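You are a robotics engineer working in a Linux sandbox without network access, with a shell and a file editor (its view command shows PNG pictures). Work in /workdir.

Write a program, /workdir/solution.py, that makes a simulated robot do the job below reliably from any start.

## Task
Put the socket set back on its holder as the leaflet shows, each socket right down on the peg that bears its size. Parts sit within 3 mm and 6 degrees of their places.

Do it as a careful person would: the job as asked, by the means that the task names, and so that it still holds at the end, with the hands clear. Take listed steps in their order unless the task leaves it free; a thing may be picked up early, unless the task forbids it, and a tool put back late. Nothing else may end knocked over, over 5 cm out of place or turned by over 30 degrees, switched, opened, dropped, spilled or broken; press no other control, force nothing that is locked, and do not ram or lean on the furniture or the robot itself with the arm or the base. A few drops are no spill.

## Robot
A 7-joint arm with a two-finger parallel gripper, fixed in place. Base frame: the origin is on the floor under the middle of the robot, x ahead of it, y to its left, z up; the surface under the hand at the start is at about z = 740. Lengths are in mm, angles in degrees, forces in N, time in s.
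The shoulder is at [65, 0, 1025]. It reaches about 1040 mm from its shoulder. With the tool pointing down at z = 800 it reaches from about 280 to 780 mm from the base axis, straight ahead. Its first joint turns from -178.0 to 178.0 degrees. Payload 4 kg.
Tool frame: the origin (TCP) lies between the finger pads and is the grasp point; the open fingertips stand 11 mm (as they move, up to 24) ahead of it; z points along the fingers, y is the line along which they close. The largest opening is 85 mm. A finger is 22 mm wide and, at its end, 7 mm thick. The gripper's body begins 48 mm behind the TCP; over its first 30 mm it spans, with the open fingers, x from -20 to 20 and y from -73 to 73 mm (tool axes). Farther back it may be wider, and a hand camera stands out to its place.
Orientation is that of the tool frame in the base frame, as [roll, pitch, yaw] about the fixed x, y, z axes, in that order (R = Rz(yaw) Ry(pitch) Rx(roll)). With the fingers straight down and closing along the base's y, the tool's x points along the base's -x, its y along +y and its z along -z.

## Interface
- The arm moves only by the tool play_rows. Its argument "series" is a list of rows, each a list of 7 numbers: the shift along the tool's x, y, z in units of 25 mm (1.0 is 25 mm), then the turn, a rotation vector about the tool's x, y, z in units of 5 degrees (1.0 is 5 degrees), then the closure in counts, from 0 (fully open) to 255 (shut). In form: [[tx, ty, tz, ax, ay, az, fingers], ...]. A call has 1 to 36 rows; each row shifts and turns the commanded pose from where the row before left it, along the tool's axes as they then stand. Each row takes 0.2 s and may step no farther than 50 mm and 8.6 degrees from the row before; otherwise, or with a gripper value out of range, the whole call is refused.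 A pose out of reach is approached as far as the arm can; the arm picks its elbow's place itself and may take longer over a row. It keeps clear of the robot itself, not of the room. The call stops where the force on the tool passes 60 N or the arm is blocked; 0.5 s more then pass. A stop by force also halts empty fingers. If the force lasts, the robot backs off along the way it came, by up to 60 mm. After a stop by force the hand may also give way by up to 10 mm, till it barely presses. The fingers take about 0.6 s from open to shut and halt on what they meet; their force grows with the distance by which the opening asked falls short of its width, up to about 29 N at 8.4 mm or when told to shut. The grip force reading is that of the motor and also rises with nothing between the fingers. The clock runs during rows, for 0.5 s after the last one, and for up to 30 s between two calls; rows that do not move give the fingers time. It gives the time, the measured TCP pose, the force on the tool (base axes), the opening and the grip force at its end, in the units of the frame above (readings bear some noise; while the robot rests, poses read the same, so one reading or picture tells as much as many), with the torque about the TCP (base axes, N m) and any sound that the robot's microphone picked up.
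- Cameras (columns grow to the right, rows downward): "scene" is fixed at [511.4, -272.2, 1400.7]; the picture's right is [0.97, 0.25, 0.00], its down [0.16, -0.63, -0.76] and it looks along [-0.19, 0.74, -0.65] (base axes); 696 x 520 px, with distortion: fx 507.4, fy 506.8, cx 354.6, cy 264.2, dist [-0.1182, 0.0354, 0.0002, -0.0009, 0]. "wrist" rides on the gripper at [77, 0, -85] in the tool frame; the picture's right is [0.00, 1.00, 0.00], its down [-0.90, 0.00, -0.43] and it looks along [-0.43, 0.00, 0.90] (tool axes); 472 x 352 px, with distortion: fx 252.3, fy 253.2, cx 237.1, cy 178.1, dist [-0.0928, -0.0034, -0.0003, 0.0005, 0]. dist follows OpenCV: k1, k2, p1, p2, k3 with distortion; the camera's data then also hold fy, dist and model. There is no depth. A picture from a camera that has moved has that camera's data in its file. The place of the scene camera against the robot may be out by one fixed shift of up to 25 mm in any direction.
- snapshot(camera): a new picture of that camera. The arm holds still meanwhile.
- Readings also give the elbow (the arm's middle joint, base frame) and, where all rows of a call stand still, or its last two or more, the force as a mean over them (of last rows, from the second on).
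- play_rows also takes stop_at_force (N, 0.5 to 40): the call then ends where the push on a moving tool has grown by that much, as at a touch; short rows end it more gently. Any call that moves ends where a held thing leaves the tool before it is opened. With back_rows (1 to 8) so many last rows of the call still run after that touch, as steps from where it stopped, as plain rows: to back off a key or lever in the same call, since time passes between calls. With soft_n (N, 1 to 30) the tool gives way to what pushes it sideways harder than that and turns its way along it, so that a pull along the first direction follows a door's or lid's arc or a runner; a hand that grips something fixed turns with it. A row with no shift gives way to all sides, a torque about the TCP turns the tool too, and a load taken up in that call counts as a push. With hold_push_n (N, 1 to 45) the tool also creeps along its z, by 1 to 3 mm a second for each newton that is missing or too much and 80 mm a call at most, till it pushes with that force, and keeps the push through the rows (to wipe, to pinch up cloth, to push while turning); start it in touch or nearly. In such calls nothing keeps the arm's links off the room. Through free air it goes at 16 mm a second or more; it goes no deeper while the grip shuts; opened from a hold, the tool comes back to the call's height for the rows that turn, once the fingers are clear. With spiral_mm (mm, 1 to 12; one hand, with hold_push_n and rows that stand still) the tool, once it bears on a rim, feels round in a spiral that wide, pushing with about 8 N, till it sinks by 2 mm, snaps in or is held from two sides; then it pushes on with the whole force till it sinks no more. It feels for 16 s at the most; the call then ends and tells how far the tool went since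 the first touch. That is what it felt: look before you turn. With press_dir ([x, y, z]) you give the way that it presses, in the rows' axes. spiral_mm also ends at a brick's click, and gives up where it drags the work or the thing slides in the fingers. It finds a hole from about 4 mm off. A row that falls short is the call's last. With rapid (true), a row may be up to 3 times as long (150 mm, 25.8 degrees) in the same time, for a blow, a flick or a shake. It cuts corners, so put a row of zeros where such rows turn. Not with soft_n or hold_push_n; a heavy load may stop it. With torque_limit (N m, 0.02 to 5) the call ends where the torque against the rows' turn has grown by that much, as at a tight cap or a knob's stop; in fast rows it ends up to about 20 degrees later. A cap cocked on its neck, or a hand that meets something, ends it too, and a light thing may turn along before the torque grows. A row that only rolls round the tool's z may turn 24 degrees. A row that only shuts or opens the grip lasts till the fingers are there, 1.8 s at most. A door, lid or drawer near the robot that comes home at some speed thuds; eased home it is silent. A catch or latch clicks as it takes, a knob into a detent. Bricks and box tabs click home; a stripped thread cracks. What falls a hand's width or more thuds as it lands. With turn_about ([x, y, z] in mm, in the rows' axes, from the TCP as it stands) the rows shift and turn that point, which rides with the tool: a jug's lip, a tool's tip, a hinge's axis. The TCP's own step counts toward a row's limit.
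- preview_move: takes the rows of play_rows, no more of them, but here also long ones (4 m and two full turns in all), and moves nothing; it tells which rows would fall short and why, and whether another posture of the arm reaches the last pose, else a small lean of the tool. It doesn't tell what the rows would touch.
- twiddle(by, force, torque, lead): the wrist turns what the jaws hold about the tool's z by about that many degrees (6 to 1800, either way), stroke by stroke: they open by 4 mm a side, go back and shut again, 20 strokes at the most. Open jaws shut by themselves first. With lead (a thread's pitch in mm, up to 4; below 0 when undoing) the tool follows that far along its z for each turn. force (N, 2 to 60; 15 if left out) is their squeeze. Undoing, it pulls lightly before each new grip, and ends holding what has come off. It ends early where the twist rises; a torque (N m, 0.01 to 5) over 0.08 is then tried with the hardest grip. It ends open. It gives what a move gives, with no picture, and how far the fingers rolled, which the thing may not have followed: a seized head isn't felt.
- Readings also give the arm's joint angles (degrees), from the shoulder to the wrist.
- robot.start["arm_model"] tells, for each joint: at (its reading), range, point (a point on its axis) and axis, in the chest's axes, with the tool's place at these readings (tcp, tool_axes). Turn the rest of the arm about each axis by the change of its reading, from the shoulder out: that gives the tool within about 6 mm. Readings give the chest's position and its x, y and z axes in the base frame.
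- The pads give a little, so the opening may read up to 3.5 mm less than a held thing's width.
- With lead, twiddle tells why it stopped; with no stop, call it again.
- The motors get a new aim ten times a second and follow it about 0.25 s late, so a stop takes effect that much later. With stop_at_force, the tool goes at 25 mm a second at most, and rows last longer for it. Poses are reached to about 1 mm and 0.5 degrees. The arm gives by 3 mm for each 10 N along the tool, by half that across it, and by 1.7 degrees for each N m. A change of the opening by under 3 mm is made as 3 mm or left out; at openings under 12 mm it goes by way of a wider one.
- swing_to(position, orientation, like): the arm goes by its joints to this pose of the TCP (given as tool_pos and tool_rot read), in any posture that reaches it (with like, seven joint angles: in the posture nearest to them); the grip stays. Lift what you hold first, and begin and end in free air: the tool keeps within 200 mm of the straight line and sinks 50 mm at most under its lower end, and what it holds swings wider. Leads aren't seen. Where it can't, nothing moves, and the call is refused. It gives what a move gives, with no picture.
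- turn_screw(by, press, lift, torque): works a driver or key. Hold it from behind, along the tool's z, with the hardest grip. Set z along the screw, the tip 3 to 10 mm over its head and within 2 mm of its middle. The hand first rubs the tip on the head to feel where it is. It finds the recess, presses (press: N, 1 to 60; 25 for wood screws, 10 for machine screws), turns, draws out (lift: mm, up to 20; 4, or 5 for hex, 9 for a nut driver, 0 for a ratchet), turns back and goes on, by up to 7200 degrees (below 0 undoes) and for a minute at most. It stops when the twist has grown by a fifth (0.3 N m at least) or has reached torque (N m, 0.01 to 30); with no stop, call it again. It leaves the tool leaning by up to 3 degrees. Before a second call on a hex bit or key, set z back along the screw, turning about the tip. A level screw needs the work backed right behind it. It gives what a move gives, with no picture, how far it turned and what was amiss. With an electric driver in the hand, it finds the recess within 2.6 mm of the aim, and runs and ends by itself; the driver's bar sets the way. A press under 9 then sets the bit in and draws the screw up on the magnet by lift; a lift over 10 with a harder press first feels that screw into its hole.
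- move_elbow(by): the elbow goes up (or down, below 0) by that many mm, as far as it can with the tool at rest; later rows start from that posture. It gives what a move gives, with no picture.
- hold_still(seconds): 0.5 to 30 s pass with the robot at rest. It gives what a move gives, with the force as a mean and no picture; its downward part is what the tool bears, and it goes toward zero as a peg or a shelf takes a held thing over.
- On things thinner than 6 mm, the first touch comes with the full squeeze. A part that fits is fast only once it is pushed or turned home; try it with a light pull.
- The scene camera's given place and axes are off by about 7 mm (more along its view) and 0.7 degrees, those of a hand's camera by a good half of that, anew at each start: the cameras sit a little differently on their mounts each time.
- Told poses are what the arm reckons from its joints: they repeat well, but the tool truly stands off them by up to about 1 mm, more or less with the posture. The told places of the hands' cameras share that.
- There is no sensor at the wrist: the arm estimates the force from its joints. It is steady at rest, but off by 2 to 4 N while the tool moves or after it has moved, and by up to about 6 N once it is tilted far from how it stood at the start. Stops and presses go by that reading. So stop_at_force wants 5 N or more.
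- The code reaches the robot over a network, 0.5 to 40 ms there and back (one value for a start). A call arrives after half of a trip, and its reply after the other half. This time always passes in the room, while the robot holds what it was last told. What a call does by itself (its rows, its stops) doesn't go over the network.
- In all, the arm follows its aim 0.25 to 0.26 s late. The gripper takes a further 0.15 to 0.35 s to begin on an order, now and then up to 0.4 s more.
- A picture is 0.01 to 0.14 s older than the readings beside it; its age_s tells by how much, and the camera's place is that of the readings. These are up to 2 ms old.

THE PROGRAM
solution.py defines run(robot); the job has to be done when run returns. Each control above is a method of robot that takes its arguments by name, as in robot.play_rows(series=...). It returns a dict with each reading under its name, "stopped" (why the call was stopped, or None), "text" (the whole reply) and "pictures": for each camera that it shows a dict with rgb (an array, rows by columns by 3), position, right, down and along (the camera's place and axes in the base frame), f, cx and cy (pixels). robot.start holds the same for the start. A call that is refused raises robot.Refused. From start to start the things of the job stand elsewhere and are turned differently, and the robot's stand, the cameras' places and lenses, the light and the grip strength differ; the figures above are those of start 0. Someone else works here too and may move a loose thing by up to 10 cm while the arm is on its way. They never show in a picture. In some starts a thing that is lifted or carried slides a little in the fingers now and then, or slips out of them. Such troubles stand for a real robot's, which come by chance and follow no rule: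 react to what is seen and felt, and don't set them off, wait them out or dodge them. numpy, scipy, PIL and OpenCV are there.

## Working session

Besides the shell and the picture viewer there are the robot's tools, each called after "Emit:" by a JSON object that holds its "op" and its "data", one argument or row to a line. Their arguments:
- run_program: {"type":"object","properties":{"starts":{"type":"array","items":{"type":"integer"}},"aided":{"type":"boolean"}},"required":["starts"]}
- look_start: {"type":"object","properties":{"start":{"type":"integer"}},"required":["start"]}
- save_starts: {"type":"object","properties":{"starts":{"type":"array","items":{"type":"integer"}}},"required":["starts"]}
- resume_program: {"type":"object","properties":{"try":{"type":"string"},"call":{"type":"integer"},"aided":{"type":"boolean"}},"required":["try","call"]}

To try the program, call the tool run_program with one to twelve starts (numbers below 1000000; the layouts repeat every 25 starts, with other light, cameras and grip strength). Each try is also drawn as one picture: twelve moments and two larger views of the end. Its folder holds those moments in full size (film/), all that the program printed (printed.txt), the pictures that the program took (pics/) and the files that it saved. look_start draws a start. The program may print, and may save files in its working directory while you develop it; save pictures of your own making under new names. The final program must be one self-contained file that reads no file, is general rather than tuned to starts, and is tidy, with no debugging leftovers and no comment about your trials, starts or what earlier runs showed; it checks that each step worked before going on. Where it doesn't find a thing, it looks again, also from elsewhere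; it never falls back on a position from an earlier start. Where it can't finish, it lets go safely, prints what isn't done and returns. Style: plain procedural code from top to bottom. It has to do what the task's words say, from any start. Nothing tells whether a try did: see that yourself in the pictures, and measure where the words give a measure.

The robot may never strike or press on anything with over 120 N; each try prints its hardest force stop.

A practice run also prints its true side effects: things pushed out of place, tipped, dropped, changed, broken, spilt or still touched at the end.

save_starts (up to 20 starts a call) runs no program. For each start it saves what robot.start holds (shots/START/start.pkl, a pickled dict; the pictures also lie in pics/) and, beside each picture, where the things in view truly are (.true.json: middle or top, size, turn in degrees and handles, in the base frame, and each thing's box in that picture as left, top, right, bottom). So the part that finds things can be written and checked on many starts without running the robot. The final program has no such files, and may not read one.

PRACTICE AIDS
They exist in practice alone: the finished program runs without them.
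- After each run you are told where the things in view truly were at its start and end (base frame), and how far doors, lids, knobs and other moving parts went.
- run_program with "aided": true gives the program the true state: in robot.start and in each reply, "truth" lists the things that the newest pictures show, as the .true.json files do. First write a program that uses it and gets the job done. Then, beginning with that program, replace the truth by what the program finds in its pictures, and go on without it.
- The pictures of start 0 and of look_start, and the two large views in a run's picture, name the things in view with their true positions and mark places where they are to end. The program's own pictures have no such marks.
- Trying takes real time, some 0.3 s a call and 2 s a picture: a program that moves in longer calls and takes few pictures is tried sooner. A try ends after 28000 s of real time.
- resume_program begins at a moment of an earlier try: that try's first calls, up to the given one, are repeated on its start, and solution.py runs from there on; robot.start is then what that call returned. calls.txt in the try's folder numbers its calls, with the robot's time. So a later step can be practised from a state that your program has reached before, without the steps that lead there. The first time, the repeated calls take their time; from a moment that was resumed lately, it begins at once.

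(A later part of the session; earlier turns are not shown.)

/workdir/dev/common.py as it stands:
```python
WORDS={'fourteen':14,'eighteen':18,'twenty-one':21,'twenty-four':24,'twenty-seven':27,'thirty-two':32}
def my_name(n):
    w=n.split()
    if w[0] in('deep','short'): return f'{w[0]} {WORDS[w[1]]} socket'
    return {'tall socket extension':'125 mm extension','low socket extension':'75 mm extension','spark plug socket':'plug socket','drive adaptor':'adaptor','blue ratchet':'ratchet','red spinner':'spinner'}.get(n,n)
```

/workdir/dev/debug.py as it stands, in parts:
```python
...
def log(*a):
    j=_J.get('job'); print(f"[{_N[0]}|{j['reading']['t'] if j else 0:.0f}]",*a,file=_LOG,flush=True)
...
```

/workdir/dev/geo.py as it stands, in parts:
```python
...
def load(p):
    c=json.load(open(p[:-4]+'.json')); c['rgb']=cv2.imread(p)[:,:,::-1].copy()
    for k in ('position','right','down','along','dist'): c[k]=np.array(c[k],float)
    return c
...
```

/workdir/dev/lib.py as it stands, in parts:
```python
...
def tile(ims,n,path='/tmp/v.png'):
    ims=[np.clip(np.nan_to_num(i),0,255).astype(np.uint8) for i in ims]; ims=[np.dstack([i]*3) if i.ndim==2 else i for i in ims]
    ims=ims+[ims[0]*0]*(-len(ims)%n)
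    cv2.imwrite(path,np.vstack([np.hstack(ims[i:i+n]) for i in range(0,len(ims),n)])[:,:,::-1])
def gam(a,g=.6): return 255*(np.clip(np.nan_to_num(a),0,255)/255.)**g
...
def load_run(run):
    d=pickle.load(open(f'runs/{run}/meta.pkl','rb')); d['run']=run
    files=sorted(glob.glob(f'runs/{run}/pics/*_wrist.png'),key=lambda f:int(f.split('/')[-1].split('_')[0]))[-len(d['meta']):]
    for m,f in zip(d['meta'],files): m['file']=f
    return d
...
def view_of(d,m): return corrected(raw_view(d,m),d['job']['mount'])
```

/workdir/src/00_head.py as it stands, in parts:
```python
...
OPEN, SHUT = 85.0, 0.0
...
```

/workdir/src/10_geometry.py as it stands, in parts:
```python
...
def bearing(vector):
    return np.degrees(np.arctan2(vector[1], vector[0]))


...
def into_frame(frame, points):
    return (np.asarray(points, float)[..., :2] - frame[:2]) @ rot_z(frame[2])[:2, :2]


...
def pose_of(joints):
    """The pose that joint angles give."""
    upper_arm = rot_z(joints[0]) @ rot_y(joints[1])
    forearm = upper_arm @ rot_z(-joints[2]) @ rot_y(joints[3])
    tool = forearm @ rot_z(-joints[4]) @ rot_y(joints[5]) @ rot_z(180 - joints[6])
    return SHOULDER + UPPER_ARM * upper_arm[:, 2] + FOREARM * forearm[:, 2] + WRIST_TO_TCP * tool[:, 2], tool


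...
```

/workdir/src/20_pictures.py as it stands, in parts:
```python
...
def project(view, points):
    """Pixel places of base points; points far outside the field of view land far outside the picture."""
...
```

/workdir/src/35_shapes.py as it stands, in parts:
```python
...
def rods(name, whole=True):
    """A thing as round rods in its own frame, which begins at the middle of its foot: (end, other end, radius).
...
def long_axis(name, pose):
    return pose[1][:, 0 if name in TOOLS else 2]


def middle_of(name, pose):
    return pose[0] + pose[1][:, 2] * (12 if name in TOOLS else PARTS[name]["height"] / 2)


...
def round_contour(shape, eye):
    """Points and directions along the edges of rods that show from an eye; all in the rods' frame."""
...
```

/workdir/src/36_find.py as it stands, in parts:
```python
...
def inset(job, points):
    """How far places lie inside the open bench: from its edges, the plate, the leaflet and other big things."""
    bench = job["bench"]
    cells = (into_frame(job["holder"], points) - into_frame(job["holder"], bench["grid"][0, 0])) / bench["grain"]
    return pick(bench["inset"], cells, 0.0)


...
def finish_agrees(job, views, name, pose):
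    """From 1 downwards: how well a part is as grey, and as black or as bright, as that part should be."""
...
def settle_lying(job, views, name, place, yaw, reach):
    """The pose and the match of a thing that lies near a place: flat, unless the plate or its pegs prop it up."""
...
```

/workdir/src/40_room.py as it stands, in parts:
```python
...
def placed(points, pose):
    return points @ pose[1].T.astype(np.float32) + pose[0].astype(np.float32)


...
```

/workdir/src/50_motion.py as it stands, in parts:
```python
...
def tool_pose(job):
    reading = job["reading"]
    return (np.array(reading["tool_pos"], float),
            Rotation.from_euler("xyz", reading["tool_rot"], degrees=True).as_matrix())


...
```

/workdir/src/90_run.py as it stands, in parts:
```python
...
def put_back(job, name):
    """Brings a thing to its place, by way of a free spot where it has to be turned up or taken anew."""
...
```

Emit:
{"op": "run_program", "data": {
  "starts": [3,5],
  "aided": true
}}

```text
start 3: the program ran to its end; ended at 2813 s after 1721 calls; force stops 0; side effects: set deep on the floor; set adaptor on the floor; picture: runs/019_start3/film.png
truly, at the start (base frame, mm): deep fourteen socket middle [641.0, -240.0, 773.0], turned 9.0 degrees; short fourteen socket middle [541.0, -243.0, 759.0], turned 37.0 degrees; deep eighteen socket middle [473.0, 268.0, 773.0], turned 71.0 degrees; short eighteen socket middle [541.0, -170.0, 759.0], turned 47.0 degrees; deep twenty-one socket middle [609.0, -171.0, 773.0], turned 159.0 degrees; short twenty-one socket middle [442.0, -153.0, 759.0], turned -110.0 degrees; deep twenty-four socket middle [385.0, 388.0, 773.0], turned -51.0 degrees; short twenty-four socket middle [651.0, 227.0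, 759.0], turned -32.0 degrees; deep twenty-seven socket middle [581.0, 281.0, 773.0], turned -87.0 degrees; short twenty-seven socket middle [455.0, -236.0, 759.0], turned 147.0 degrees; deep thirty-two socket middle [329.0, -296.0, 773.0], turned 0.0 degrees; short thirty-two socket middle [312.0, 436.0, 759.0], turned 129.0 degrees; tall socket extension middle [319.0, 160.0, 803.0], turned -98.0 degrees; low socket extension middle [340.0, -136.0, 778.0], turned 31.0 degrees; spark plug socket middle [545.0, 364.0, 772.0], turned 102.0 degrees; drive adaptor middle [663.0, 123.0, 760.0], turned 7.0 degrees
truly, at the end (base frame, mm): deep fourteen socket middle [641.0, -240.0, 773.0], turned 9.0 degrees; short fourteen socket middle [524.0, 128.0, 771.0], turned 179.0 degrees; deep eighteen socket middle [345.0, -518.0, 13.0], turned -42.0 degrees; short eighteen socket middle [524.0, 91.0, 771.0], turned -179.0 degrees; deep twenty-one socket middle [609.0, -171.0, 773.0], turned 159.0 degrees; short twenty-one socket middle [384.0, -157.0, 759.0], turned -118.0 degrees; deep twenty-four socket middle [385.0, 388.0, 773.0], turned -51.0 degrees; short twenty-four socket middle [651.0, 227.0, 759.0], turned -32.0 degrees; deep twenty-seven socket middle [581.0, 281.0, 773.0], turned -87.0 degrees; short twenty-seven socket middle [455.0, -236.0, 759.0], turned 147.0 degrees; deep thirty-two socket middle [329.0, -296.0, 773.0], turned 0.0 degrees; short thirty-two socket middle [312.0, 436.0, 759.0], turned 129.0 degrees; tall socket extension middle [590.0, 200.0, 815.0], turned -89.0 degrees; low socket extension middle [478.0, -322.0, 750.0], turned 114.0 degrees; spark plug socket middle [524.0, 200.0, 784.0], turned -89.0 degrees; blue ratchet middle [459.0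, 63.0, 770.0], turned -90.0 degrees
{'plug socket', 'spinner', '125 mm extension', 'short 14 socket', 'ratchet', 'short 18 socket'}

start 5: the program ran to its end; ended at 1767 s after 1083 calls; force stops 0; side effects: none; picture: runs/019_start5/film.png
truly, at the start (base frame, mm): deep fourteen socket middle [559.0, 330.0, 773.0], turned 97.0 degrees; short fourteen socket middle [665.0, 368.0, 759.0], turned 99.0 degrees; deep eighteen socket middle [83.0, 406.0, 773.0], turned -77.0 degrees; short eighteen socket middle [498.0, 272.0, 759.0], turned -22.0 degrees; deep twenty-one socket middle [567.0, 403.0, 773.0], turned -102.0 degrees; short twenty-one socket middle [369.0, 227.0, 759.0], turned 128.0 degrees; deep twenty-four socket middle [-19.0, 687.0, 773.0], turned 102.0 degrees; short twenty-four socket middle [257.0, 700.0, 759.0], turned -128.0 degrees; deep twenty-seven socket middle [145.0, 613.0, 773.0], turned 36.0 degrees; short twenty-seven socket middle [459.0, 84.0, 759.0], turned -16.0 degrees; deep thirty-two socket middle [340.0, 162.0, 773.0], turned 99.0 degrees; short thirty-two socket middle [47.0, 545.0, 759.0], turned 119.0 degrees; tall socket extension middle [122.0, 534.0, 803.0], turned -79.0 degrees; low socket extension middle [414.0, 179.0, 778.0], turned 112.0 degrees; spark plug socket middle [97.0, 681.0, 772.0], turned -28.0 degrees; drive adaptor middle [354.0, 642.0, 760.0], turned -153.0 degrees
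truly, at the end (base frame, mm): deep fourteen socket middle [559.0, 330.0, 773.0], turned 97.0 degrees; short fourteen socket middle [-60.0, 562.0, 751.0], turned 135.0 degrees; deep eighteen socket middle [353.0, 553.0, 785.0], turned -135.0 degrees; short eighteen socket middle [306.0, 506.0, 771.0], turned 46.0 degrees; deep twenty-one socket middle [567.0, 403.0, 773.0], turned -102.0 degrees; short twenty-one socket middle [369.0, 227.0, 759.0], turned 128.0 degrees; deep twenty-four socket middle [-19.0, 687.0, 773.0], turned 102.0 degrees; short twenty-four socket middle [257.0, 700.0, 759.0], turned -128.0 degrees; deep twenty-seven socket middle [145.0, 613.0, 773.0], turned 36.0 degrees; short twenty-seven socket middle [459.0, 84.0, 759.0], turned -16.0 degrees; deep thirty-two socket middle [340.0, 162.0, 773.0], turned 99.0 degrees; short thirty-two socket middle [47.0, 545.0, 759.0], turned 119.0 degrees; tall socket extension middle [275.0, 629.0, 815.0], turned -45.0 degrees; low socket extension middle [302.0, 603.0, 790.0], turned 134.0 degrees; spark plug socket middle [229.0, 583.0, 784.0], turned 45.0 degrees; drive adaptor middle [255.0, 557.0, 772.0], turned 136.0 degrees
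{'125 mm extension', 'spinner', '75 mm extension', 'adaptor', 'short 18 socket', 'deep 18 socket', 'ratchet', 'plug socket'}
```

```bash
cd /workdir; cat > dev/show.sh <<'E'
#!/bin/bash
# compact log
grep -v "seen_in_hand\|^$\|bear_down [12][45] left -\?0\|put_back.*True" $1/log.txt | sed 's/\.0\([], ]\)/\1/g; s/ socket//g; s/ mm extension/ext/g; s/, /,/g; s/the commanded pose is now the measured one//; s/plan_grasp/plan/; s/true-est/err/' | cut -c1-${2:-150}
E
chmod +x dev/show.sh; dev/show.sh runs/019_start3 | head -120
```

```text
[41|69] swing SWING False like [-30,-11,-0,135,-19,51,72] q [-11,-9,3,133,-9,40,36]
[41|69] travel TRAVEL FAILED goal [-45,-15,0,138,-29,61,107] q [-11,-9,3,133,-9,40,36]
[57|90] survey True holder [590.5,199.64,-90.05] mount [3.78,1.72,-2.09,-0.27,-0.04,-0.18] missing []
[64|121] measure 75ext 3 views [340,-136,778] axis 0/90 err [0.3,0.5,0.5] yaw -3 tilt 0
[64|121] swing SWING False like [-26,-14,0,137,0,37,0] q [-15,5,-1,137,6,34,-46]
[64|121] travel TRAVEL FAILED goal [-26,-14,0,137,0,37,0] q [-15,5,-1,137,6,34,-46]
[65|121] plan lie tilt -28 q [108,-17,55,-18] width 16 open 30 gap 19.6
[71|161] take True opening 16.3 q [-40,42,1,108,-17,56,-17]
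[83|181] bear_down 5 left -0.4 xy [0,0.1] tilt 62 held
[85|183] set_down lie q [-71,58,-2,103,-77,63,159]
[106|219] measure 75ext 4 views NONE
[163|295]   FIND 75ext NONE true ([485,-317,750],113,96)
[165|308] swing SWING True like [25,-0,1,126,0,29,-0] q [-1,0,-24,125,0,30,0]
[193|348] swing SWING False like [-60,-9,0,134,-26,66,122] q [-38,-9,4,134,-17,54,81]
[193|348] travel TRAVEL FAILED goal [-60,-9,0,134,-26,66,122] q [-38,-9,4,134,-17,54,81]
[194|348] swing SWING False like [-74,-15,0,138,-30,49,80] q [-38,-9,4,134,-17,54,81]
[194|348] travel TRAVEL FAILED goal [-74,-15,0,138,-30,49,80] q [-38,-9,4,134,-17,54,81]
[206|361]   FIND 75ext NONE true ([485,-317,750],113,96)
[207|370] swing SWING True like [-17,1,1,124,0,30,0] q [-35,2,-17,123,2,30,-1]
[232|402] swing SWING False like [-36,-13,0,136,-30,59,104] q [-20,-10,3,134,-19,49,69]
[232|402] travel TRAVEL FAILED goal [-36,-13,0,136,-30,59,104] q [-20,-10,3,134,-19,49,69]
[233|402] swing SWING False like [-23,-14,1,133,-10,53,34] q [-20,-10,3,134,-19,49,69]
[233|402] travel TRAVEL FAILED goal [-26,-19,0,133,0,57,0] q [-20,-10,3,134,-19,49,69]
[243|412] swing SWING False like [-48,-10,0,134,-0,30,0] q [-30,7,4,118,-2,30,2]
[243|412] travel TRAVEL FAILED goal [-48,-10,0,134,-0,30,0] q [-30,7,4,118,-2,30,2]
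[244|412]   FIND 75ext NONE true ([485,-317,750],113,96)
[287|478]   FIND 75ext NONE true ([485,-317,750],113,96)
[287|478] put_back 75ext False
[288|487] swing SWING True like [-11,1,1,129,0,37,24] q [-28,2,-16,129,1,37,24]
[295|498] measure 125ext 3 views [318,159,802] axis 0/90 err [0.6,1,0.5] yaw 2 tilt 0
[298|503] plan lie NONE
[298|503] plan home tilt 0 q [129,-0,31,-41] width 16 open 30 gap 40.0
[303|535] take True opening 16 q [31,20,0,129,-0,31,-40]
[335|566] push_home 125ext True err [-0.5,0.4,0.5] yaw 1 tilt 0
[348|585] measure deep 18 4 views [473,266,773] axis 0/90 err [0.2,1.6,0] yaw 0 tilt 0
[350|587] plan lie tilt 62 q [93,-61,73,155] width 26 open 40 gap 19.0
[358|632] take True opening 25.6 q [-3,61,-3,93,-59,71,154]
[367|647] bear_down 5 left 1 xy [0.5,0.3] tilt -28 held
[369|650] set_down lie q [67,35,6,118,50,32,54]
[397|708] measure deep 18 4 views [396,285,753] axis 160/0 err [0.4,-0.2,0] yaw 0 tilt 90
[399|710] plan stand tilt -20 q [116,47,27,62] width 26 open 36 gap 6.2
[406|731] take True opening 25.6 q [57,39,3,116,44,25,65]
[412|744]   CALL play_rows 3 stopped in row 3: the force on the tool changed by as much as was asked; the commanded pose now lies on the row's line,as
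[414|746] bear_down 5 left 22.3 xy [0.2,1.2] tilt 70 held
[416|747]   CALL play_rows 4 None [-3.2,2,0.2] at [489,-329,850] open 39.5 ['heard: thud,thud']
[416|749] set_down stand q [-67,69,-2,64,-53,94,140]
[424|763] measure deep 18 2 views NONE
[463|812] swing SWING False like [-60,-9,0,134,-26,66,122] q [-38,-9,4,134,-16,54,80]
[463|812] travel TRAVEL FAILED goal [-60,-9,0,134,-26,66,122] q [-38,-9,4,134,-16,54,80]
[464|812] swing SWING False like [-74,-15,0,138,-30,49,80] q [-38,-9,4,134,-16,54,80]
[464|812] travel TRAVEL FAILED goal [-74,-15,0,138,-30,49,80] q [-38,-9,4,134,-16,54,80]
[476|825]   FIND 75ext NONE true ([485,-318,750],113,96)
[476|825]   FIND deep 18 [619,547,753] axis -90/0 true ([345,-518,13],-42,90)
[502|887] measure deep 18 4 views NONE
[539|928] swing SWING False like [-36,-13,0,136,-30,59,104] q [-20,-10,3,134,-19,49,69]
[539|928] travel TRAVEL FAILED goal [-36,-13,0,136,-30,59,104] q [-20,-10,3,134,-19,49,69]
[540|928] swing SWING False like [-23,-14,1,133,-10,53,35] q [-20,-10,3,134,-19,49,69]
[540|928] travel TRAVEL FAILED goal [-26,-19,0,133,0,57,0] q [-20,-10,3,134,-19,49,69]
[550|939] swing SWING False like [-48,-10,0,134,-0,30,0] q [-30,7,4,118,-2,29,3]
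[550|939] travel TRAVEL FAILED goal [-48,-10,0,134,-0,30,0] q [-30,7,4,118,-2,29,3]
[551|939]   FIND 75ext NONE true ([485,-318,750],113,96)
[551|939]   FIND deep 18 NONE true ([345,-518,13],-42,90)
[584|999] swing SWING False like [-22,-1,0,127,0,29,0] q [-33,-19,1,132,1,56,-1]
[584|999] travel TRAVEL FAILED goal [-22,-1,0,127,0,29,0] q [-33,-19,1,132,1,56,-1]
[593|1010]   FIND 75ext NONE true ([485,-318,750],113,96)
[593|1010]   FIND deep 18 NONE true ([345,-518,13],-42,90)
[595|1026] swing SWING True like [25,-0,1,126,0,29,-0] q [4,0,-20,125,1,30,-0]
[623|1064] swing SWING False like [-60,-9,0,134,-26,66,122] q [-38,-9,4,134,-17,54,81]
[623|1064] travel TRAVEL FAILED goal [-60,-9,0,134,-26,66,122] q [-38,-9,4,134,-17,54,81]
[624|1064] swing SWING False like [-74,-15,0,138,-30,49,80] q [-38,-9,4,134,-17,54,81]
[624|1064] travel TRAVEL FAILED goal [-74,-15,0,138,-30,49,80] q [-38,-9,4,134,-17,54,81]
[636|1077]   FIND 75ext NONE true ([485,-318,750],113,96)
[636|1077]   FIND deep 18 [619,547,753] axis -90/0 true ([345,-518,13],-42,90)
[636|1077] put_back deep 18 False
[646|1102] measure adaptor 3 views [662,122,760] axis 0/90 err [0.6,1.1,0] yaw 0 tilt 0
[649|1107] plan lie tilt 62 q [73,-66,72,142] width 23 open 37 gap 4.3
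[657|1152] take True opening 22.8 q [-18,70,-3,73,-64,70,141]
[667|1168] bear_down 5 left 0.9 xy [0.7,-0.1] tilt -28 held
[669|1171] set_down lie q [49,53,-1,74,22,74,37]
[697|1224] measure adaptor 4 views [457,299,752] axis 97/0 err [-0.9,1,0.5] yaw 1 tilt 90
[699|1226] plan stand tilt -20 q [80,17,61,39] width 23 open 33 gap 4.6
[705|1243] take True opening 22.8 q [47,53,-1,80,18,61,39]
[711|1255]   CALL play_rows 3 stopped in row 3: the force on the tool changed by as much as was asked; the commanded pose now lies on the row's line,a
[713|1257] bear_down 5 left 21.1 xy [-0.3,0.1] tilt 70 held
[715|1258]   CALL play_rows 4 None [0.7,1.8,-0.3] at [489,-330,841] open 36.9 ['heard: thud,thud,thud,thud']
[715|1260] set_down stand q [-66,70,-1,64,-54,95,141]
[723|1274] measure adaptor 2 views NONE
[758|1315] swing SWING False like [-36,-13,0,136,-30,59,104] q [-20,-9,3,134,-19,49,70]
[758|1315] travel TRAVEL FAILED goal [-36,-13,0,136,-30,59,104] q [-20,-9,3,134,-19,49,70]
[759|1315] swing SWING False like [-23,-14,1,133,-10,53,35] q [-20,-9,3,134,-19,49,70]
[759|1315] travel TRAVEL FAILED goal [-26,-19,0,133,0,57,0] q [-20,-9,3,134,-19,49,70]
[771|1327]   FIND 75ext NONE true ([485,-317,750],112,96)
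[771|1327]   FIND adaptor NONE true ([685,27,12],72,90)
[815|1396]   FIND 75ext NONE true ([485,-317,750],112,96)
[815|1396]   FIND adaptor NONE true ([685,27,12],72,90)
[817|1411] swing SWING True like [25,-0,1,126,0,29,-0] q [5,0,-18,126,0,29,0]
[845|1449] swing SWING False like [-60,-9,0,134,-26,66,122] q [-38,-9,4,134,-16,54,80]
[845|1449] travel TRAVEL FAILED goal [-60,-9,0,134,-26,66,122] q [-38,-9,4,134,-16,54,80]
[846|1449] swing SWING False like [-74,-15,0,138,-30,49,80] q [-38,-9,4,134,-16,54,80]
[846|1449] travel TRAVEL FAILED goal [-74,-15,0,138,-30,49,80] q [-38,-9,4,134,-16,54,80]
[858|1463]   FIND 75ext NONE true ([485,-317,750],112,96)
[858|1463]   FIND adaptor [394,-16,764] axis 180/-14 true ([685,27,12],72,90)
[878|1511] measure adaptor 4 views NONE
[914|1554] swing SWING False like [-36,-13,0,136,-30,59,104] q [-21,-9,1,134,-19,49,69]
[914|1554] travel TRAVEL FAILED goal [-36,-13,0,136,-30,59,104] q [-21,-9,1,134,-19,49,69]
[915|1554] swing SWING False like [-24,-14,1,133,-10,53,34] q [-21,-9,1,134,-19,49,69]
[915|1554] travel TRAVEL FAILED goal [-26,-19,0,133,0,57,0] q [-21,-9,1,134,-19,49,69]
[927|1566]   FIND 75ext NONE true ([485,-317,750],112,96)
[927|1566]   FIND adaptor NONE true ([685,27,12],72,90)
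[927|1566] put_back adaptor False
[938|1595] measure plug 4 views [545,363,772] axis 0/90 err [-0.2,1.4,0] yaw 0 tilt 0
[940|1597] plan lie tilt 62 q [42,52,96,-130] width 23 open 37 gap 24.3
[948|1641] take True opening 22.8 q [63,79,2,42,50,95,-130]
[958|1656] bear_down 5 left -0.8 xy [-0.5,-0.1] tilt -28 held
[960|1659] set_down lie q [21,46,-4,91,-37,42,-75]
[986|1709] measure plug 4 views [496,373,752] axis -79/-0 err [-0.7,1.1,0.5] yaw 0 tilt 90
[1034|1773] swing SWING False like [-22,-1,0,127,0,29,0] q [-33,-19,1,132,0,57,-1]
[1034|1773] travel TRAVEL FAILED goal [-22,-1,0,127,0,29,0] q [-33,-19,1,132,0,57,-1]
[1043|1782]   FIND 75ext NONE true ([485,-317,750],112,96)
[1043|1782]   FIND adaptor [391,-22,769] axis 178/-18 true ([685,27,12],72,90)
```

```bash
cd /workdir && cat > /tmp/a.py <<'E'
exec(open('dev/lib.py').read())
d=load_run('019_start3'); job=d['job']; n='75 mm extension'
ms=[m for m in d['meta'] if m['call']<=106][-4:]; views=[view_of(d,m) for m in ms]; st=ms[0]['places'][n]
print(middle_of(n,st),bearing(long_axis(n,st)),ms[-1]['truth'].get(n), inset(job,middle_of(n,st)[None]), into_frame(job['holder'],st[0]))
ims=[]
for t in (0,180):
    p,s=settle_lying(job,views,n,middle_of(n,st)[:2],bearing(long_axis(n,st))+t,6); print(middle_of(n,p),s,finish_agrees(job,views,n,p))
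    if t==0:
      for v in views:
        x,y=project(v,middle_of(n,p)); im=cv2.resize(gam(cv2.getRectSubPix(v['rgb'],(150,150),(float(x),float(y))),.6),None,fx=2,fy=2)
        pts,_=round_contour(rods(n),(v['position']-p[0])@p[1])
        for a,b in (project(v,placed(pts,p))-[x,y]+75)*2: cv2.circle(im,(int(a),int(b)),1,(255,0,0),-1)
        ims.append(im)
for v in views: ims.append(cv2.resize(gam(v['rgb']),(300,300)))
tile(ims,4)
E
rm -f /tmp/v.png; python /tmp/a.py;  dev/show.sh runs/019_start5 | grep -v "SWING\|TRAVEL" | head -90
```

```text
[ 485.14 -315.22  751.15] -156.47642556320744 {'name': 'low socket extension', 'centre': [485.0, -317.0, 750.0], 'size': [23.0, 23.0, 75.0], 'yaw': 113.0, 'tilt': 96, 'foot_top_z': [735.0, 766.0]} [39.09] [499.96 -70.56]
[ 484.28 -318.14  751.25] 0.4022675982083025 1.0
[ 484.62 -319.39  751.62] 0.14624955516171503 1.0
[52|72] survey True holder [275.39,629.5,-45.04] mount [-2.18,-0.47,0.58,-0.09,0.08,0.14] missing []
[59|104] measure 75ext 3 views [414,179,778] axis 0/90 err [0,0.3,0.5] yaw -6 tilt 0
[61|107] plan lie tilt -28 q [104,30,53,35] width 16 open 30 gap 11.8
[67|144] take True opening 16.4 q [46,44,-0,104,30,53,35]
[83|173] bear_down 5 left -0.3 xy [0.3,0.2] tilt -28 held
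[85|176] set_down lie q [46,38,0,102,28,58,39]
[94|187] measure 75ext 3 views [414,179,778] axis 0/90 err [0.6,-0.1,0.1] yaw -8 tilt 0
[96|190] plan home tilt 0 q [115,-0,31,3] width 16 open 30 gap 22.5
[102|199] take True opening 16.4 q [27,34,0,115,0,31,3]
[118|216] bear_down 15 left -1.1 xy [0,-0.6] tilt -0 held
[133|230] bear_down 24 left -1.5 xy [0.7,0.5] tilt 0 tips
[135|231] push_home 75ext True err [0.3,-0.1,0.5] yaw -1 tilt 0
[144|246] measure 125ext 3 views [122,534,802] axis 0/90 err [-0.1,0.3,0.5] yaw 0 tilt 0
[146|249] plan lie NONE
[146|249] plan home tilt 0 q [84,-0,54,-73] width 16 open 30 gap 40.0
[152|271] take True opening 16 q [83,42,-0,84,0,54,-73]
[183|299] bear_down 24 left -1.5 xy [0,1.2] tilt 0 tips
[185|300] push_home 125ext True err [-0.4,-0.5,0.5] yaw 0 tilt 0
[196|319] measure deep 18 4 views [83,406,773] axis 0/90 err [0.1,0.3,0] yaw 0 tilt 0
[198|321] plan lie tilt -28 q [109,37,47,41] width 26 open 40 gap 39.3
[200|354] take False opening 40 q [84,-6,-2,121,-1,40,1]
[210|371] measure deep 18 4 views [83,406,773] axis 0/90 err [-0,0.4,0] yaw 1 tilt 0
[212|373] plan home tilt 0 q [113,-0,34,15] width 26 open 40 gap 25.4
[217|380] take True opening 26 q [86,33,0,113,-0,34,16]
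[253|413] bear_down 24 left -1.1 xy [-0.4,-0.1] tilt 0 tips
[255|414] push_home deep 18 True err [0.3,0.9,0] yaw 0 tilt 0
[270|438] measure adaptor 3 views [354,642,760] axis 0/90 err [0.4,0.3,0] yaw 2 tilt 0
[273|441] plan lie tilt -28 q [55,-33,58,-86] width 23 open 35 gap 2.6
[280|465] take True opening 22.8 q [53,65,-0,55,-32,58,-86]
[292|482] bear_down 5 left 0.2 xy [0.3,0.2] tilt -28 held
[294|484] set_down lie q [52,61,-2,54,-29,62,-89]
[312|514] measure adaptor 3 views [354,642,760] axis 0/90 err [0.1,0.8,-0.2] yaw 0 tilt 0
[315|518] plan home tilt 10 q [55,2,53,-11] width 23 open 37 gap 9.3
[321|528] take True opening 22.8 q [66,62,-0,56,2,53,-10]
[350|558] bear_down 24 left -1.4 xy [0,0.1] tilt 0 tips
[352|559] push_home adaptor True err [0.2,0.8,0] yaw 1 tilt 0
[366|583] measure plug 4 views [97,681,772] axis 0/90 err [0.1,0.2,0] yaw 0 tilt 0
[368|585] plan lie tilt 62 q [95,104,53,-153] width 23 open 37 gap 9.0
[375|626] take True opening 22 q [108,61,-1,95,104,54,-153]
[390|655] bear_down 5 left 0.6 xy [0,0.2] tilt 62 held
[392|658] set_down lie q [108,55,-2,96,100,53,-147]
[407|685] measure plug 4 views [97,681,772] axis 0/90 err [0,0,-0] yaw 0 tilt 0
[409|687] plan home tilt 0 q [42,-0,73,-63] width 23 open 37 gap 21.7
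[415|697] take True opening 22.8 q [87,65,0,42,-0,73,-63]
[447|728] bear_down 24 left -1.5 xy [0.4,-0.1] tilt 0 tips
[449|729] push_home plug True err [0.6,0.4,0] yaw 0 tilt 0
[460|746] measure short 14 4 views [664,367,759] axis 0/90 err [0.5,0.9,0] yaw -1 tilt 0
[462|748] plan lie tilt 62 q [33,-61,85,119] width 22 open 36 gap 10.6
[470|782] take True opening 22 q [7,85,-2,33,-59,85,119]
[481|802] bear_down 5 left 0.1 xy [-0.1,0.3] tilt -28 held
[483|804] set_down lie q [90,64,-2,49,-19,86,-44]
[497|824] measure short 14 4 views [-61,561,751] axis 42/0 err [-0.4,-0.4,0] yaw -1 tilt 90
[501|832] plan stand tilt -20 q [59,-16,73,-44] width 22 open 32 gap 4.1
[508|850] take True opening 22.4 q [92,62,-1,58,-15,73,-45]
[518|862] bear_down 5 left 0.3 xy [0,0.4] tilt -20 held
[520|864] set_down stand q [92,59,-2,57,-15,77,-46]
[534|884] measure short 14 4 views [-56,557,751] axis 42/-0 err [0.5,0.3,0] yaw 0 tilt 90
[538|892] plan stand tilt 42 q [31,-28,101,138] width 22 open 32 gap 2.5
[545|912] take True opening 22.4 q [85,79,-3,31,-26,101,137]
[556|928] bear_down 5 left -0 xy [-0,0.4] tilt 42 held
[558|931] set_down stand q [85,76,-4,31,-25,104,135]
[575|961] measure short 14 4 views [-57,557,751] axis 43/-0 err [-0.1,0.5,0] yaw 0 tilt 90
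[579|970] plan stand tilt -20 q [60,-16,72,-43] width 22 open 32 gap 4.1
[586|989] take True opening 22 q [92,62,-2,59,-15,73,-44]
[597|1002] bear_down 5 left -0 xy [0.3,0.7] tilt -20 held
[599|1004] set_down stand q [92,58,-2,58,-14,77,-45]
[616|1029] measure short 14 4 views [-57,558,751] axis 43/0 err [-0,-0.2,0] yaw 1 tilt 90
[620|1038] plan stand tilt 42 q [29,-28,103,138] width 22 open 32 gap 2.5
[627|1057] take True opening 22.4 q [85,80,-3,29,-25,102,137]
[640|1075] bear_down 5 left -0.1 xy [-0.3,1.1] tilt 42 held
[642|1078] set_down stand q [85,77,-3,28,-26,106,136]
[659|1108] measure short 14 4 views [-57,559,751] axis 43/0 err [0.5,0.7,0] yaw 1 tilt 90
[663|1116] plan stand tilt -20 q [59,-16,73,-43] width 22 open 32 gap 4.1
[670|1134] take True opening 22 q [92,62,-1,59,-15,73,-44]
[680|1146] bear_down 5 left -0.1 xy [0,0.1] tilt -20 held
[682|1149] set_down stand q [92,59,-1,57,-15,78,-45]
[699|1174] measure short 14 4 views [-58,560,751] axis 43/0 err [-0.2,0.1,0] yaw 1 tilt 90
[703|1182] plan stand tilt 42 q [26,-28,104,138] width 22 open 32 gap 2.5
[710|1202] take True opening 22 q [86,81,-2,26,-26,104,137]
[722|1219] bear_down 5 left -0.3 xy [-0.1,0.3] tilt 42 held
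[724|1222] set_down stand q [86,78,-4,26,-25,108,135]
[741|1252] measure short 14 4 views [-58,561,751] axis 43/0 err [0.1,0.4,0] yaw 1 tilt 90
[745|1260] plan stand tilt -20 q [58,-16,73,-43] width 22 open 32 gap 4.1
[752|1278] take True opening 22 q [93,62,0,58,-16,74,-43]
[763|1291] bear_down 5 left -0 xy [0,0.1] tilt -20 held
[765|1293] set_down stand q [92,59,-2,57,-14,78,-45]
[779|1312] measure short 14 4 views [-59,561,751] axis 44/0 err [0.2,0.2,0] yaw 0 tilt 90
[783|1321] plan stand tilt 42 q [25,-28,105,138] width 22 open 32 gap 2.5
[790|1340] take True opening 22.4 q [86,82,-4,24,-24,105,137]
[801|1356] bear_down 5 left 0.4 xy [-0.4,0.8] tilt 42 held
```

View /tmp/v.png

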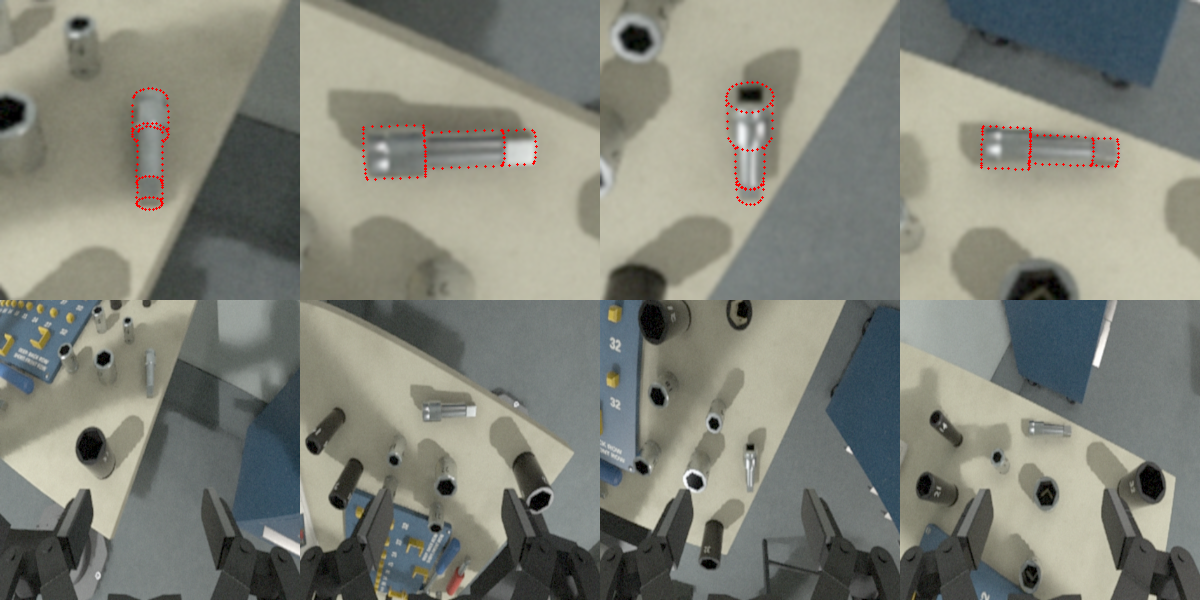

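```bash
cd /workdir && dev/show.sh runs/019_start5 | grep "SWING" | cut -d' ' -f4- | awk '!s[substr($0,1,22)]++' | head -24; echo; dev/show.sh runs/019_start3 | tail -n +121 | grep -v "SWING\|TRAVEL\|FIND 75ext\|FIND adaptor" | head -60; dev/show.sh runs/019_start5 | tail -12
```

```text
False like [106,25,0,93,-0,37,0] q [90,28,-1,93,16,42,-39]
False like [129,61,0,58,53,97,-128] q [108,53,1,68,45,90,-84]
False like [129,63,0,59,52,95,-130] q [108,50,1,65,45,94,-81]
False like [97,23,0,129,18,21,-57] q [88,28,-1,113,0,39,-47]
False like [108,34,0,108,33,53,46] q [86,0,-1,130,-0,25,1]
False like [129,58,0,56,53,100,-124] q [91,56,2,48,12,90,-111]
False like [129,69,0,58,52,92,-134] q [91,54,2,44,12,96,-110]
False like [117,42,-0,91,49,51,35] q [113,44,-2,92,62,52,-9]
False like [114,42,-5,91,51,52,35] q [109,41,-10,90,62,58,-6]
False like [113,48,-2,73,18,71,-14] q [103,49,-2,66,7,74,26]
False like [102,22,0,105,0,27,0] q [96,27,1,110,-27,31,40]
False like [111,60,-1,53,22,96,-90] q [92,53,-1,50,-14,90,-50]
False like [111,61,-1,50,21,98,-92] q [92,52,-1,45,-14,96,-51]
False like [113,48,-1,73,17,71,-14] q [103,49,-2,66,6,74,26]
False like [125,54,0,61,43,89,56] q [105,62,-3,41,9,101,92]
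False like [125,60,0,64,44,83,51] q [105,61,-4,38,9,106,93]
False like [112,48,-2,74,18,71,-14] q [102,48,-2,67,7,73,26]
False like [122,46,-1,80,29,69,-54] q [112,47,-2,73,18,72,-14]
False like [111,60,-0,53,21,96,-89] q [92,53,-0,50,-15,90,-48]
False like [111,61,-0,50,21,98,-91] q [92,52,-1,45,-15,96,-50]

[1043|1782] plan stand tilt -28 q [92,-46,39,-68] width 23 open 33 gap 3.8
[1050|1812] take True opening 22.8 q [22,51,-4,92,-42,38,-70]
[1063|1834] bear_down 5 left 0.6 xy [0.1,0.5] tilt 62 held
[1065|1837] set_down stand q [20,73,-3,50,-50,93,130]
[1078|1857] measure plug 4 views [471,434,773] axis 0/90 err [-0.2,1.8,-0.6] yaw -1 tilt 0
[1132|1921] plan home tilt 0 q [70,-0,58,-44] width 23 open 37 gap 40.0
[1139|1941] take True opening 22.8 q [46,52,-0,70,0,58,-44]
[1172|1972] push_home plug True err [-0.1,0.3,0] yaw 1 tilt 0
[1186|1994] measure short 14 4 views [540,-244,759] axis 0/90 err [1.1,0.6,0] yaw 1 tilt 0
[1188|1996] plan lie tilt 62 q [51,-46,97,141] width 22 open 36 gap 10.6
[1196|2041] take True opening 22 q [-54,78,-3,51,-43,96,140]
[1208|2064] bear_down 5 left 1.2 xy [-0.1,0.5] tilt -28 held
[1210|2066] set_down lie q [23,46,-3,91,-38,42,-76]
[1236|2118] measure short 14 4 views [500,375,751] axis -80/-0 err [-0.4,1.3,0] yaw 0 tilt 90
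[1287|2173] plan stand tilt 42 q [95,-66,46,136] width 22 open 32 gap 2.5
[1295|2208] take True opening 22 q [13,55,-8,95,-60,42,133]
[1305|2225] bear_down 5 left 0.7 xy [-0.4,-0.3] tilt -48 held
[1307|2227] set_down stand q [77,43,4,120,71,49,23]
[1320|2246] measure short 14 4 views [396,284,760] axis 0/90 err [-0.6,1.1,-0.7] yaw 0 tilt 0
[1322|2247] plan home tilt 0 q [107,-0,33,23] width 22 open 36 gap 15.8
[1328|2255] take True opening 22.4 q [40,39,-0,107,1,34,22]
[1358|2284] push_home short 14 True err [-0,0.8,0] yaw -1 tilt 0
[1371|2306] measure short 18 4 views [540,-171,759] axis 0/90 err [1.2,1.1,0] yaw 1 tilt 0
[1426|2372]   FIND short 21 [384,-158,759] axis 0/90 true ([384,-157,759],-118,0)
[1426|2372] plan lie tilt -28 q [116,78,23,54] width 26 open 40 gap 11.3
[1433|2414] take True opening 25.3 q [2,42,12,116,70,16,60]
[1440|2427] bear_down 5 left 6.8 xy [-0.3,0.1] tilt 62 held
[1442|2430] set_down lie q [-59,70,-2,61,-50,89,138]
[1462|2466] measure short 18 4 views [548,-290,753] axis -122/-0 err [0.6,0.8,0] yaw 1 tilt 90
[1466|2475] plan stand tilt 62 q [59,-53,87,140] width 26 open 36 gap 5.0
[1474|2501] take True opening 25.6 q [-59,76,-3,58,-50,86,139]
[1486|2524] bear_down 5 left 1.7 xy [1.1,0.6] tilt -28 held
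[1488|2526] set_down stand q [23,46,-3,91,-38,43,-76]
[1502|2549] measure short 18 4 views [502,375,760] axis 0/90 err [-0.1,0.8,-1.4] yaw 1 tilt 0
[1504|2551] plan home tilt 0 q [76,-0,52,40] width 26 open 40 gap 16.8
[1510|2560] take True opening 25.6 q [39,52,-2,76,2,52,39]
[1525|2572] bear_down 15 left 1.3 xy [-0.3,0.1] tilt 0 held
[1539|2584] push_home short 18 True err [-0,0.8,0] yaw 1 tilt 0
[1548|2598] measure_lying ratchet off home [32.4,-85.2] z 740 yaw -2.0
[1548|2598] measure ratchet 3 views [374,28,752] axis -92/0 
[1603|2666] plan home tilt 0 q [130,-0,18,76] width 14 open 19 gap 1.4
[1610|2690] take True opening 13.7 q [10,32,-1,130,1,18,76]
[1622|2701] bear_down 8 left 0.2 xy [-0.6,-0.2] tilt 0 held
[1637|2727] measure_lying ratchet off home [-0.8,0.4] z 752 yaw 0.6
[1637|2727] put_in_cradle True
[1654|2757] measure_lying spinner off home [92.7,-105] z 740 yaw -173.8
[1654|2757] measure spinner 3 views [312,17,752] axis 96/0 
[1657|2763] plan home tilt -10 q [141,-44,14,-33] width 26 open 38 gap 5.4
[1664|2774] take True opening 26.8 q [-14,31,-8,141,-29,12,-48]
[1678|2793] bear_down 8 left -0.3 xy [0.6,0.5] tilt -10 held
[1689|2808] measure_lying spinner off home [1.6,1.5] z 752 yaw 0.7
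[1689|2808] put_in_cradle True
[958|1636] plan home tilt 0 q [114,-0,29,72] width 14 open 24 gap 3.6
[965|1651] take True opening 13.6 q [65,38,-2,114,3,28,70]
[978|1662] bear_down 8 left -0.2 xy [0.4,0.3] tilt -0 held
[989|1678] measure_lying ratchet off home [-0.6,0.3] z 752 yaw -0.7
[989|1678] put_in_cradle True
[999|1697] measure_lying spinner off home [76.4,-117.5] z 740 yaw 173.4
[999|1697] measure spinner 3 views [188,306,752] axis 128/0 
[1002|1703] plan home tilt 0 q [128,-0,19,60] width 26 open 38 gap 7.1
[1009|1714] take True opening 26.7 q [67,33,-2,127,3,19,57]
[1024|1736] bear_down 8 left -0.2 xy [0.8,0.6] tilt -0 held
[1038|1762] measure_lying spinner off home [0.5,0.2] z 752 yaw -0.9
[1038|1762] put_in_cradle True
```

```bash
cd /workdir && cat > solution.py <<E
$(cat src/00_head.py src/10_geometry.py src/50_motion.py)
def run(robot):
    job=dict(robot=robot,reading=robot.start,opening=OPEN); job['aim']=tool_pose(job); texts=set()
    def go(q,like=True):
        q=np.array(q,float); goal=pose_of(q)
        try: job['reading']=robot.swing_to(position=goal[0].tolist(),orientation=Rotation.from_matrix(goal[1]).as_euler('xyz',degrees=True).tolist(),**(dict(like=q.tolist()) if like else {}))
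        except robot.Refused as e: texts.add(str(e)); return 'X'
        return '.' if abs(job['reading']['joint angles']-q).max()<12 else 't'
    for name,rest in (('high',(20,0,82,0,78,0)),('scan',(25,0,93,0,37,0)),('far',(54,0,61,0,65,0)),('near',(23,0,125,0,32,0)),('side',(44,0,92,62,52,0))):
        out=''
        for q1 in (60,80,90,95,100,105,110,120,130,140):
            if name!='high' and q1>110: break
            out+=go((q1,rest[0]-10*(name in('near','side','far')))+rest[1:])
        print(name,out,pose_of((100,)+rest)[0].round()); go((60,20,0,82,0,78,0))
    for q2 in (10,5,0,-5,-10,-15):
        out=''
        for q4 in (100,110,120,125,130,135,140):
            go((30,15,0,100,0,50,0)); out+=go((30,q2,0,q4,0,170-q2-q4,0))
        print(q2,out)
    print(texts)
E
```

```text
(no output)
```

Emit:
{"op": "run_program", "data": {
  "starts": [5],
  "aided": true
}}

```text
start 5: the program ran to its end; ended at 233 s after 127 calls; force stops 0; side effects: none; picture: runs/020_start5/film.png
truly, at the start (base frame, mm): deep fourteen socket middle [559.0, 330.0, 773.0], turned 97.0 degrees; short fourteen socket middle [665.0, 368.0, 759.0], turned 99.0 degrees; deep eighteen socket middle [83.0, 406.0, 773.0], turned -77.0 degrees; short eighteen socket middle [498.0, 272.0, 759.0], turned -22.0 degrees; deep twenty-one socket middle [567.0, 403.0, 773.0], turned -102.0 degrees; short twenty-one socket middle [369.0, 227.0, 759.0], turned 128.0 degrees; deep twenty-four socket middle [-19.0, 687.0, 773.0], turned 102.0 degrees; short twenty-four socket middle [257.0, 700.0, 759.0], turned -128.0 degrees; deep twenty-seven socket middle [145.0, 613.0, 773.0], turned 36.0 degrees; short twenty-seven socket middle [459.0, 84.0, 759.0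], turned -16.0 degrees; deep thirty-two socket middle [340.0, 162.0, 773.0], turned 99.0 degrees; short thirty-two socket middle [47.0, 545.0, 759.0], turned 119.0 degrees; tall socket extension middle [122.0, 534.0, 803.0], turned -79.0 degrees; low socket extension middle [414.0, 179.0, 778.0], turned 112.0 degrees; spark plug socket middle [97.0, 681.0, 772.0], turned -28.0 degrees; drive adaptor middle [354.0, 642.0, 760.0], turned -153.0 degrees
truly, at the end (base frame, mm): deep fourteen socket middle [559.0, 330.0, 773.0], turned 97.0 degrees; short fourteen socket middle [665.0, 368.0, 759.0], turned 99.0 degrees; deep eighteen socket middle [83.0, 406.0, 773.0], turned -77.0 degrees; short eighteen socket middle [498.0, 272.0, 759.0], turned -22.0 degrees; deep twenty-one socket middle [567.0, 403.0, 773.0], turned -102.0 degrees; short twenty-one socket middle [369.0, 227.0, 759.0], turned 128.0 degrees; short twenty-four socket middle [257.0, 700.0, 759.0], turned -128.0 degrees; deep twenty-seven socket middle [145.0, 613.0, 773.0], turned 36.0 degrees; short twenty-seven socket middle [459.0, 84.0, 759.0], turned -16.0 degrees; deep thirty-two socket middle [340.0, 162.0, 773.0], turned 99.0 degrees; short thirty-two socket middle [47.0, 545.0, 759.0], turned 119.0 degrees; tall socket extension middle [122.0, 534.0, 803.0], turned -79.0 degrees; low socket extension middle [414.0, 179.0, 778.0], turned 112.0 degrees; spark plug socket middle [97.0, 681.0, 772.0], turned -28.0 degrees; drive adaptor middle [354.0, 642.0, 760.0], turned -153.0 degrees; blue ratchet middle [234.0, 362.0, 758.0], turned -40.0 degrees
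high ....XXXXXX [ -18.  445. 1046.]
scan ....XXX [-42. 577. 978.]
far ....... [-49. 616. 830.]
near ..XXXXX [  3. 326. 836.]
side .....XX [175. 590. 885.]
10 .......
5 .......
0 .......
-5 .......
-10 .......
-15 .......
{'it found no way there; nothing moved'}
```

```bash
cd /workdir && cat > /tmp/a.py <<'E'
exec(open('dev/lib.py').read())
d=load_run('013_start5') if 0 else load_run('019_start5')
ms=sorted(d['meta'],key=lambda m:m['reading']['tool_pos'][0]); ims=[cv2.resize(gam(cv2.imread(sorted(glob.glob('runs/019_start5/pics/*scene.png'))[0])[:,:,::-1]),(472,352))]
ims+=[gam(cv2.imread(m['file'])[:,:,::-1]) for m in (d['meta'][4],ms[0])]
tile(ims,3)
E
rm -f /tmp/v.png; python /tmp/a.py
```

```text
(no output)
```

View /tmp/v.png

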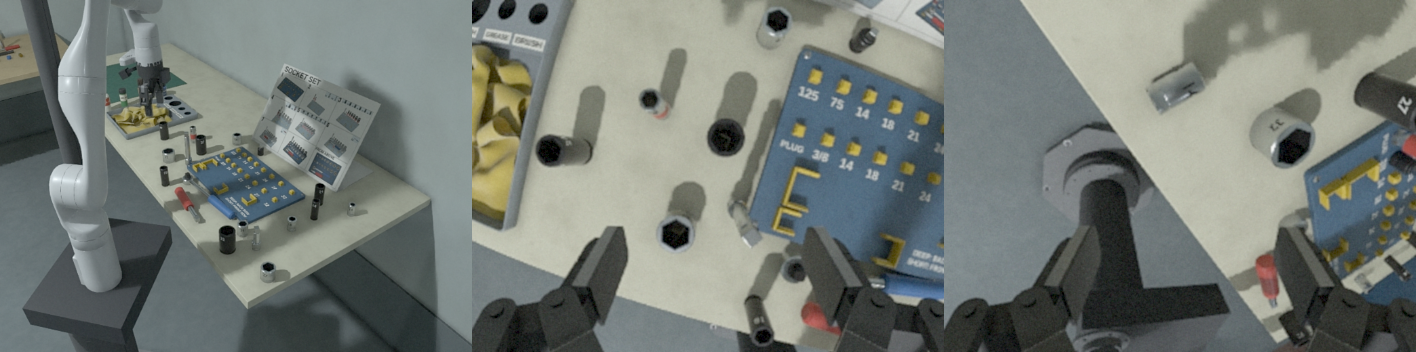

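```bash
cd /workdir && ls runs/020_start5/film | head -20; cat > /tmp/a.py <<'E'
exec(open('dev/lib.py').read())
ims=[]
for f in sorted(glob.glob('shots/*/start.pkl'),key=lambda f:int(f.split('/')[1]))[:25]:
    s=pickle.load(open(f,'rb')); im=cv2.resize(gam(s['pictures']['scene']['rgb']),(278,208),interpolation=cv2.INTER_AREA); cv2.putText(im,f.split('/')[1],(5,20),0,.7,(255,255,0),2); ims.append(im)
print(len(ims)); tile(ims,5)
E
rm -f /tmp/v.png; python /tmp/a.py
```

```text
00_0s.png
01_17s.png
02_35s.png
03_56s.png
04_73s.png
05_91s.png
06_102s.png
07_121s.png
08_147s.png
09_173s.png
10_208s.png
11_233s.png
25
```

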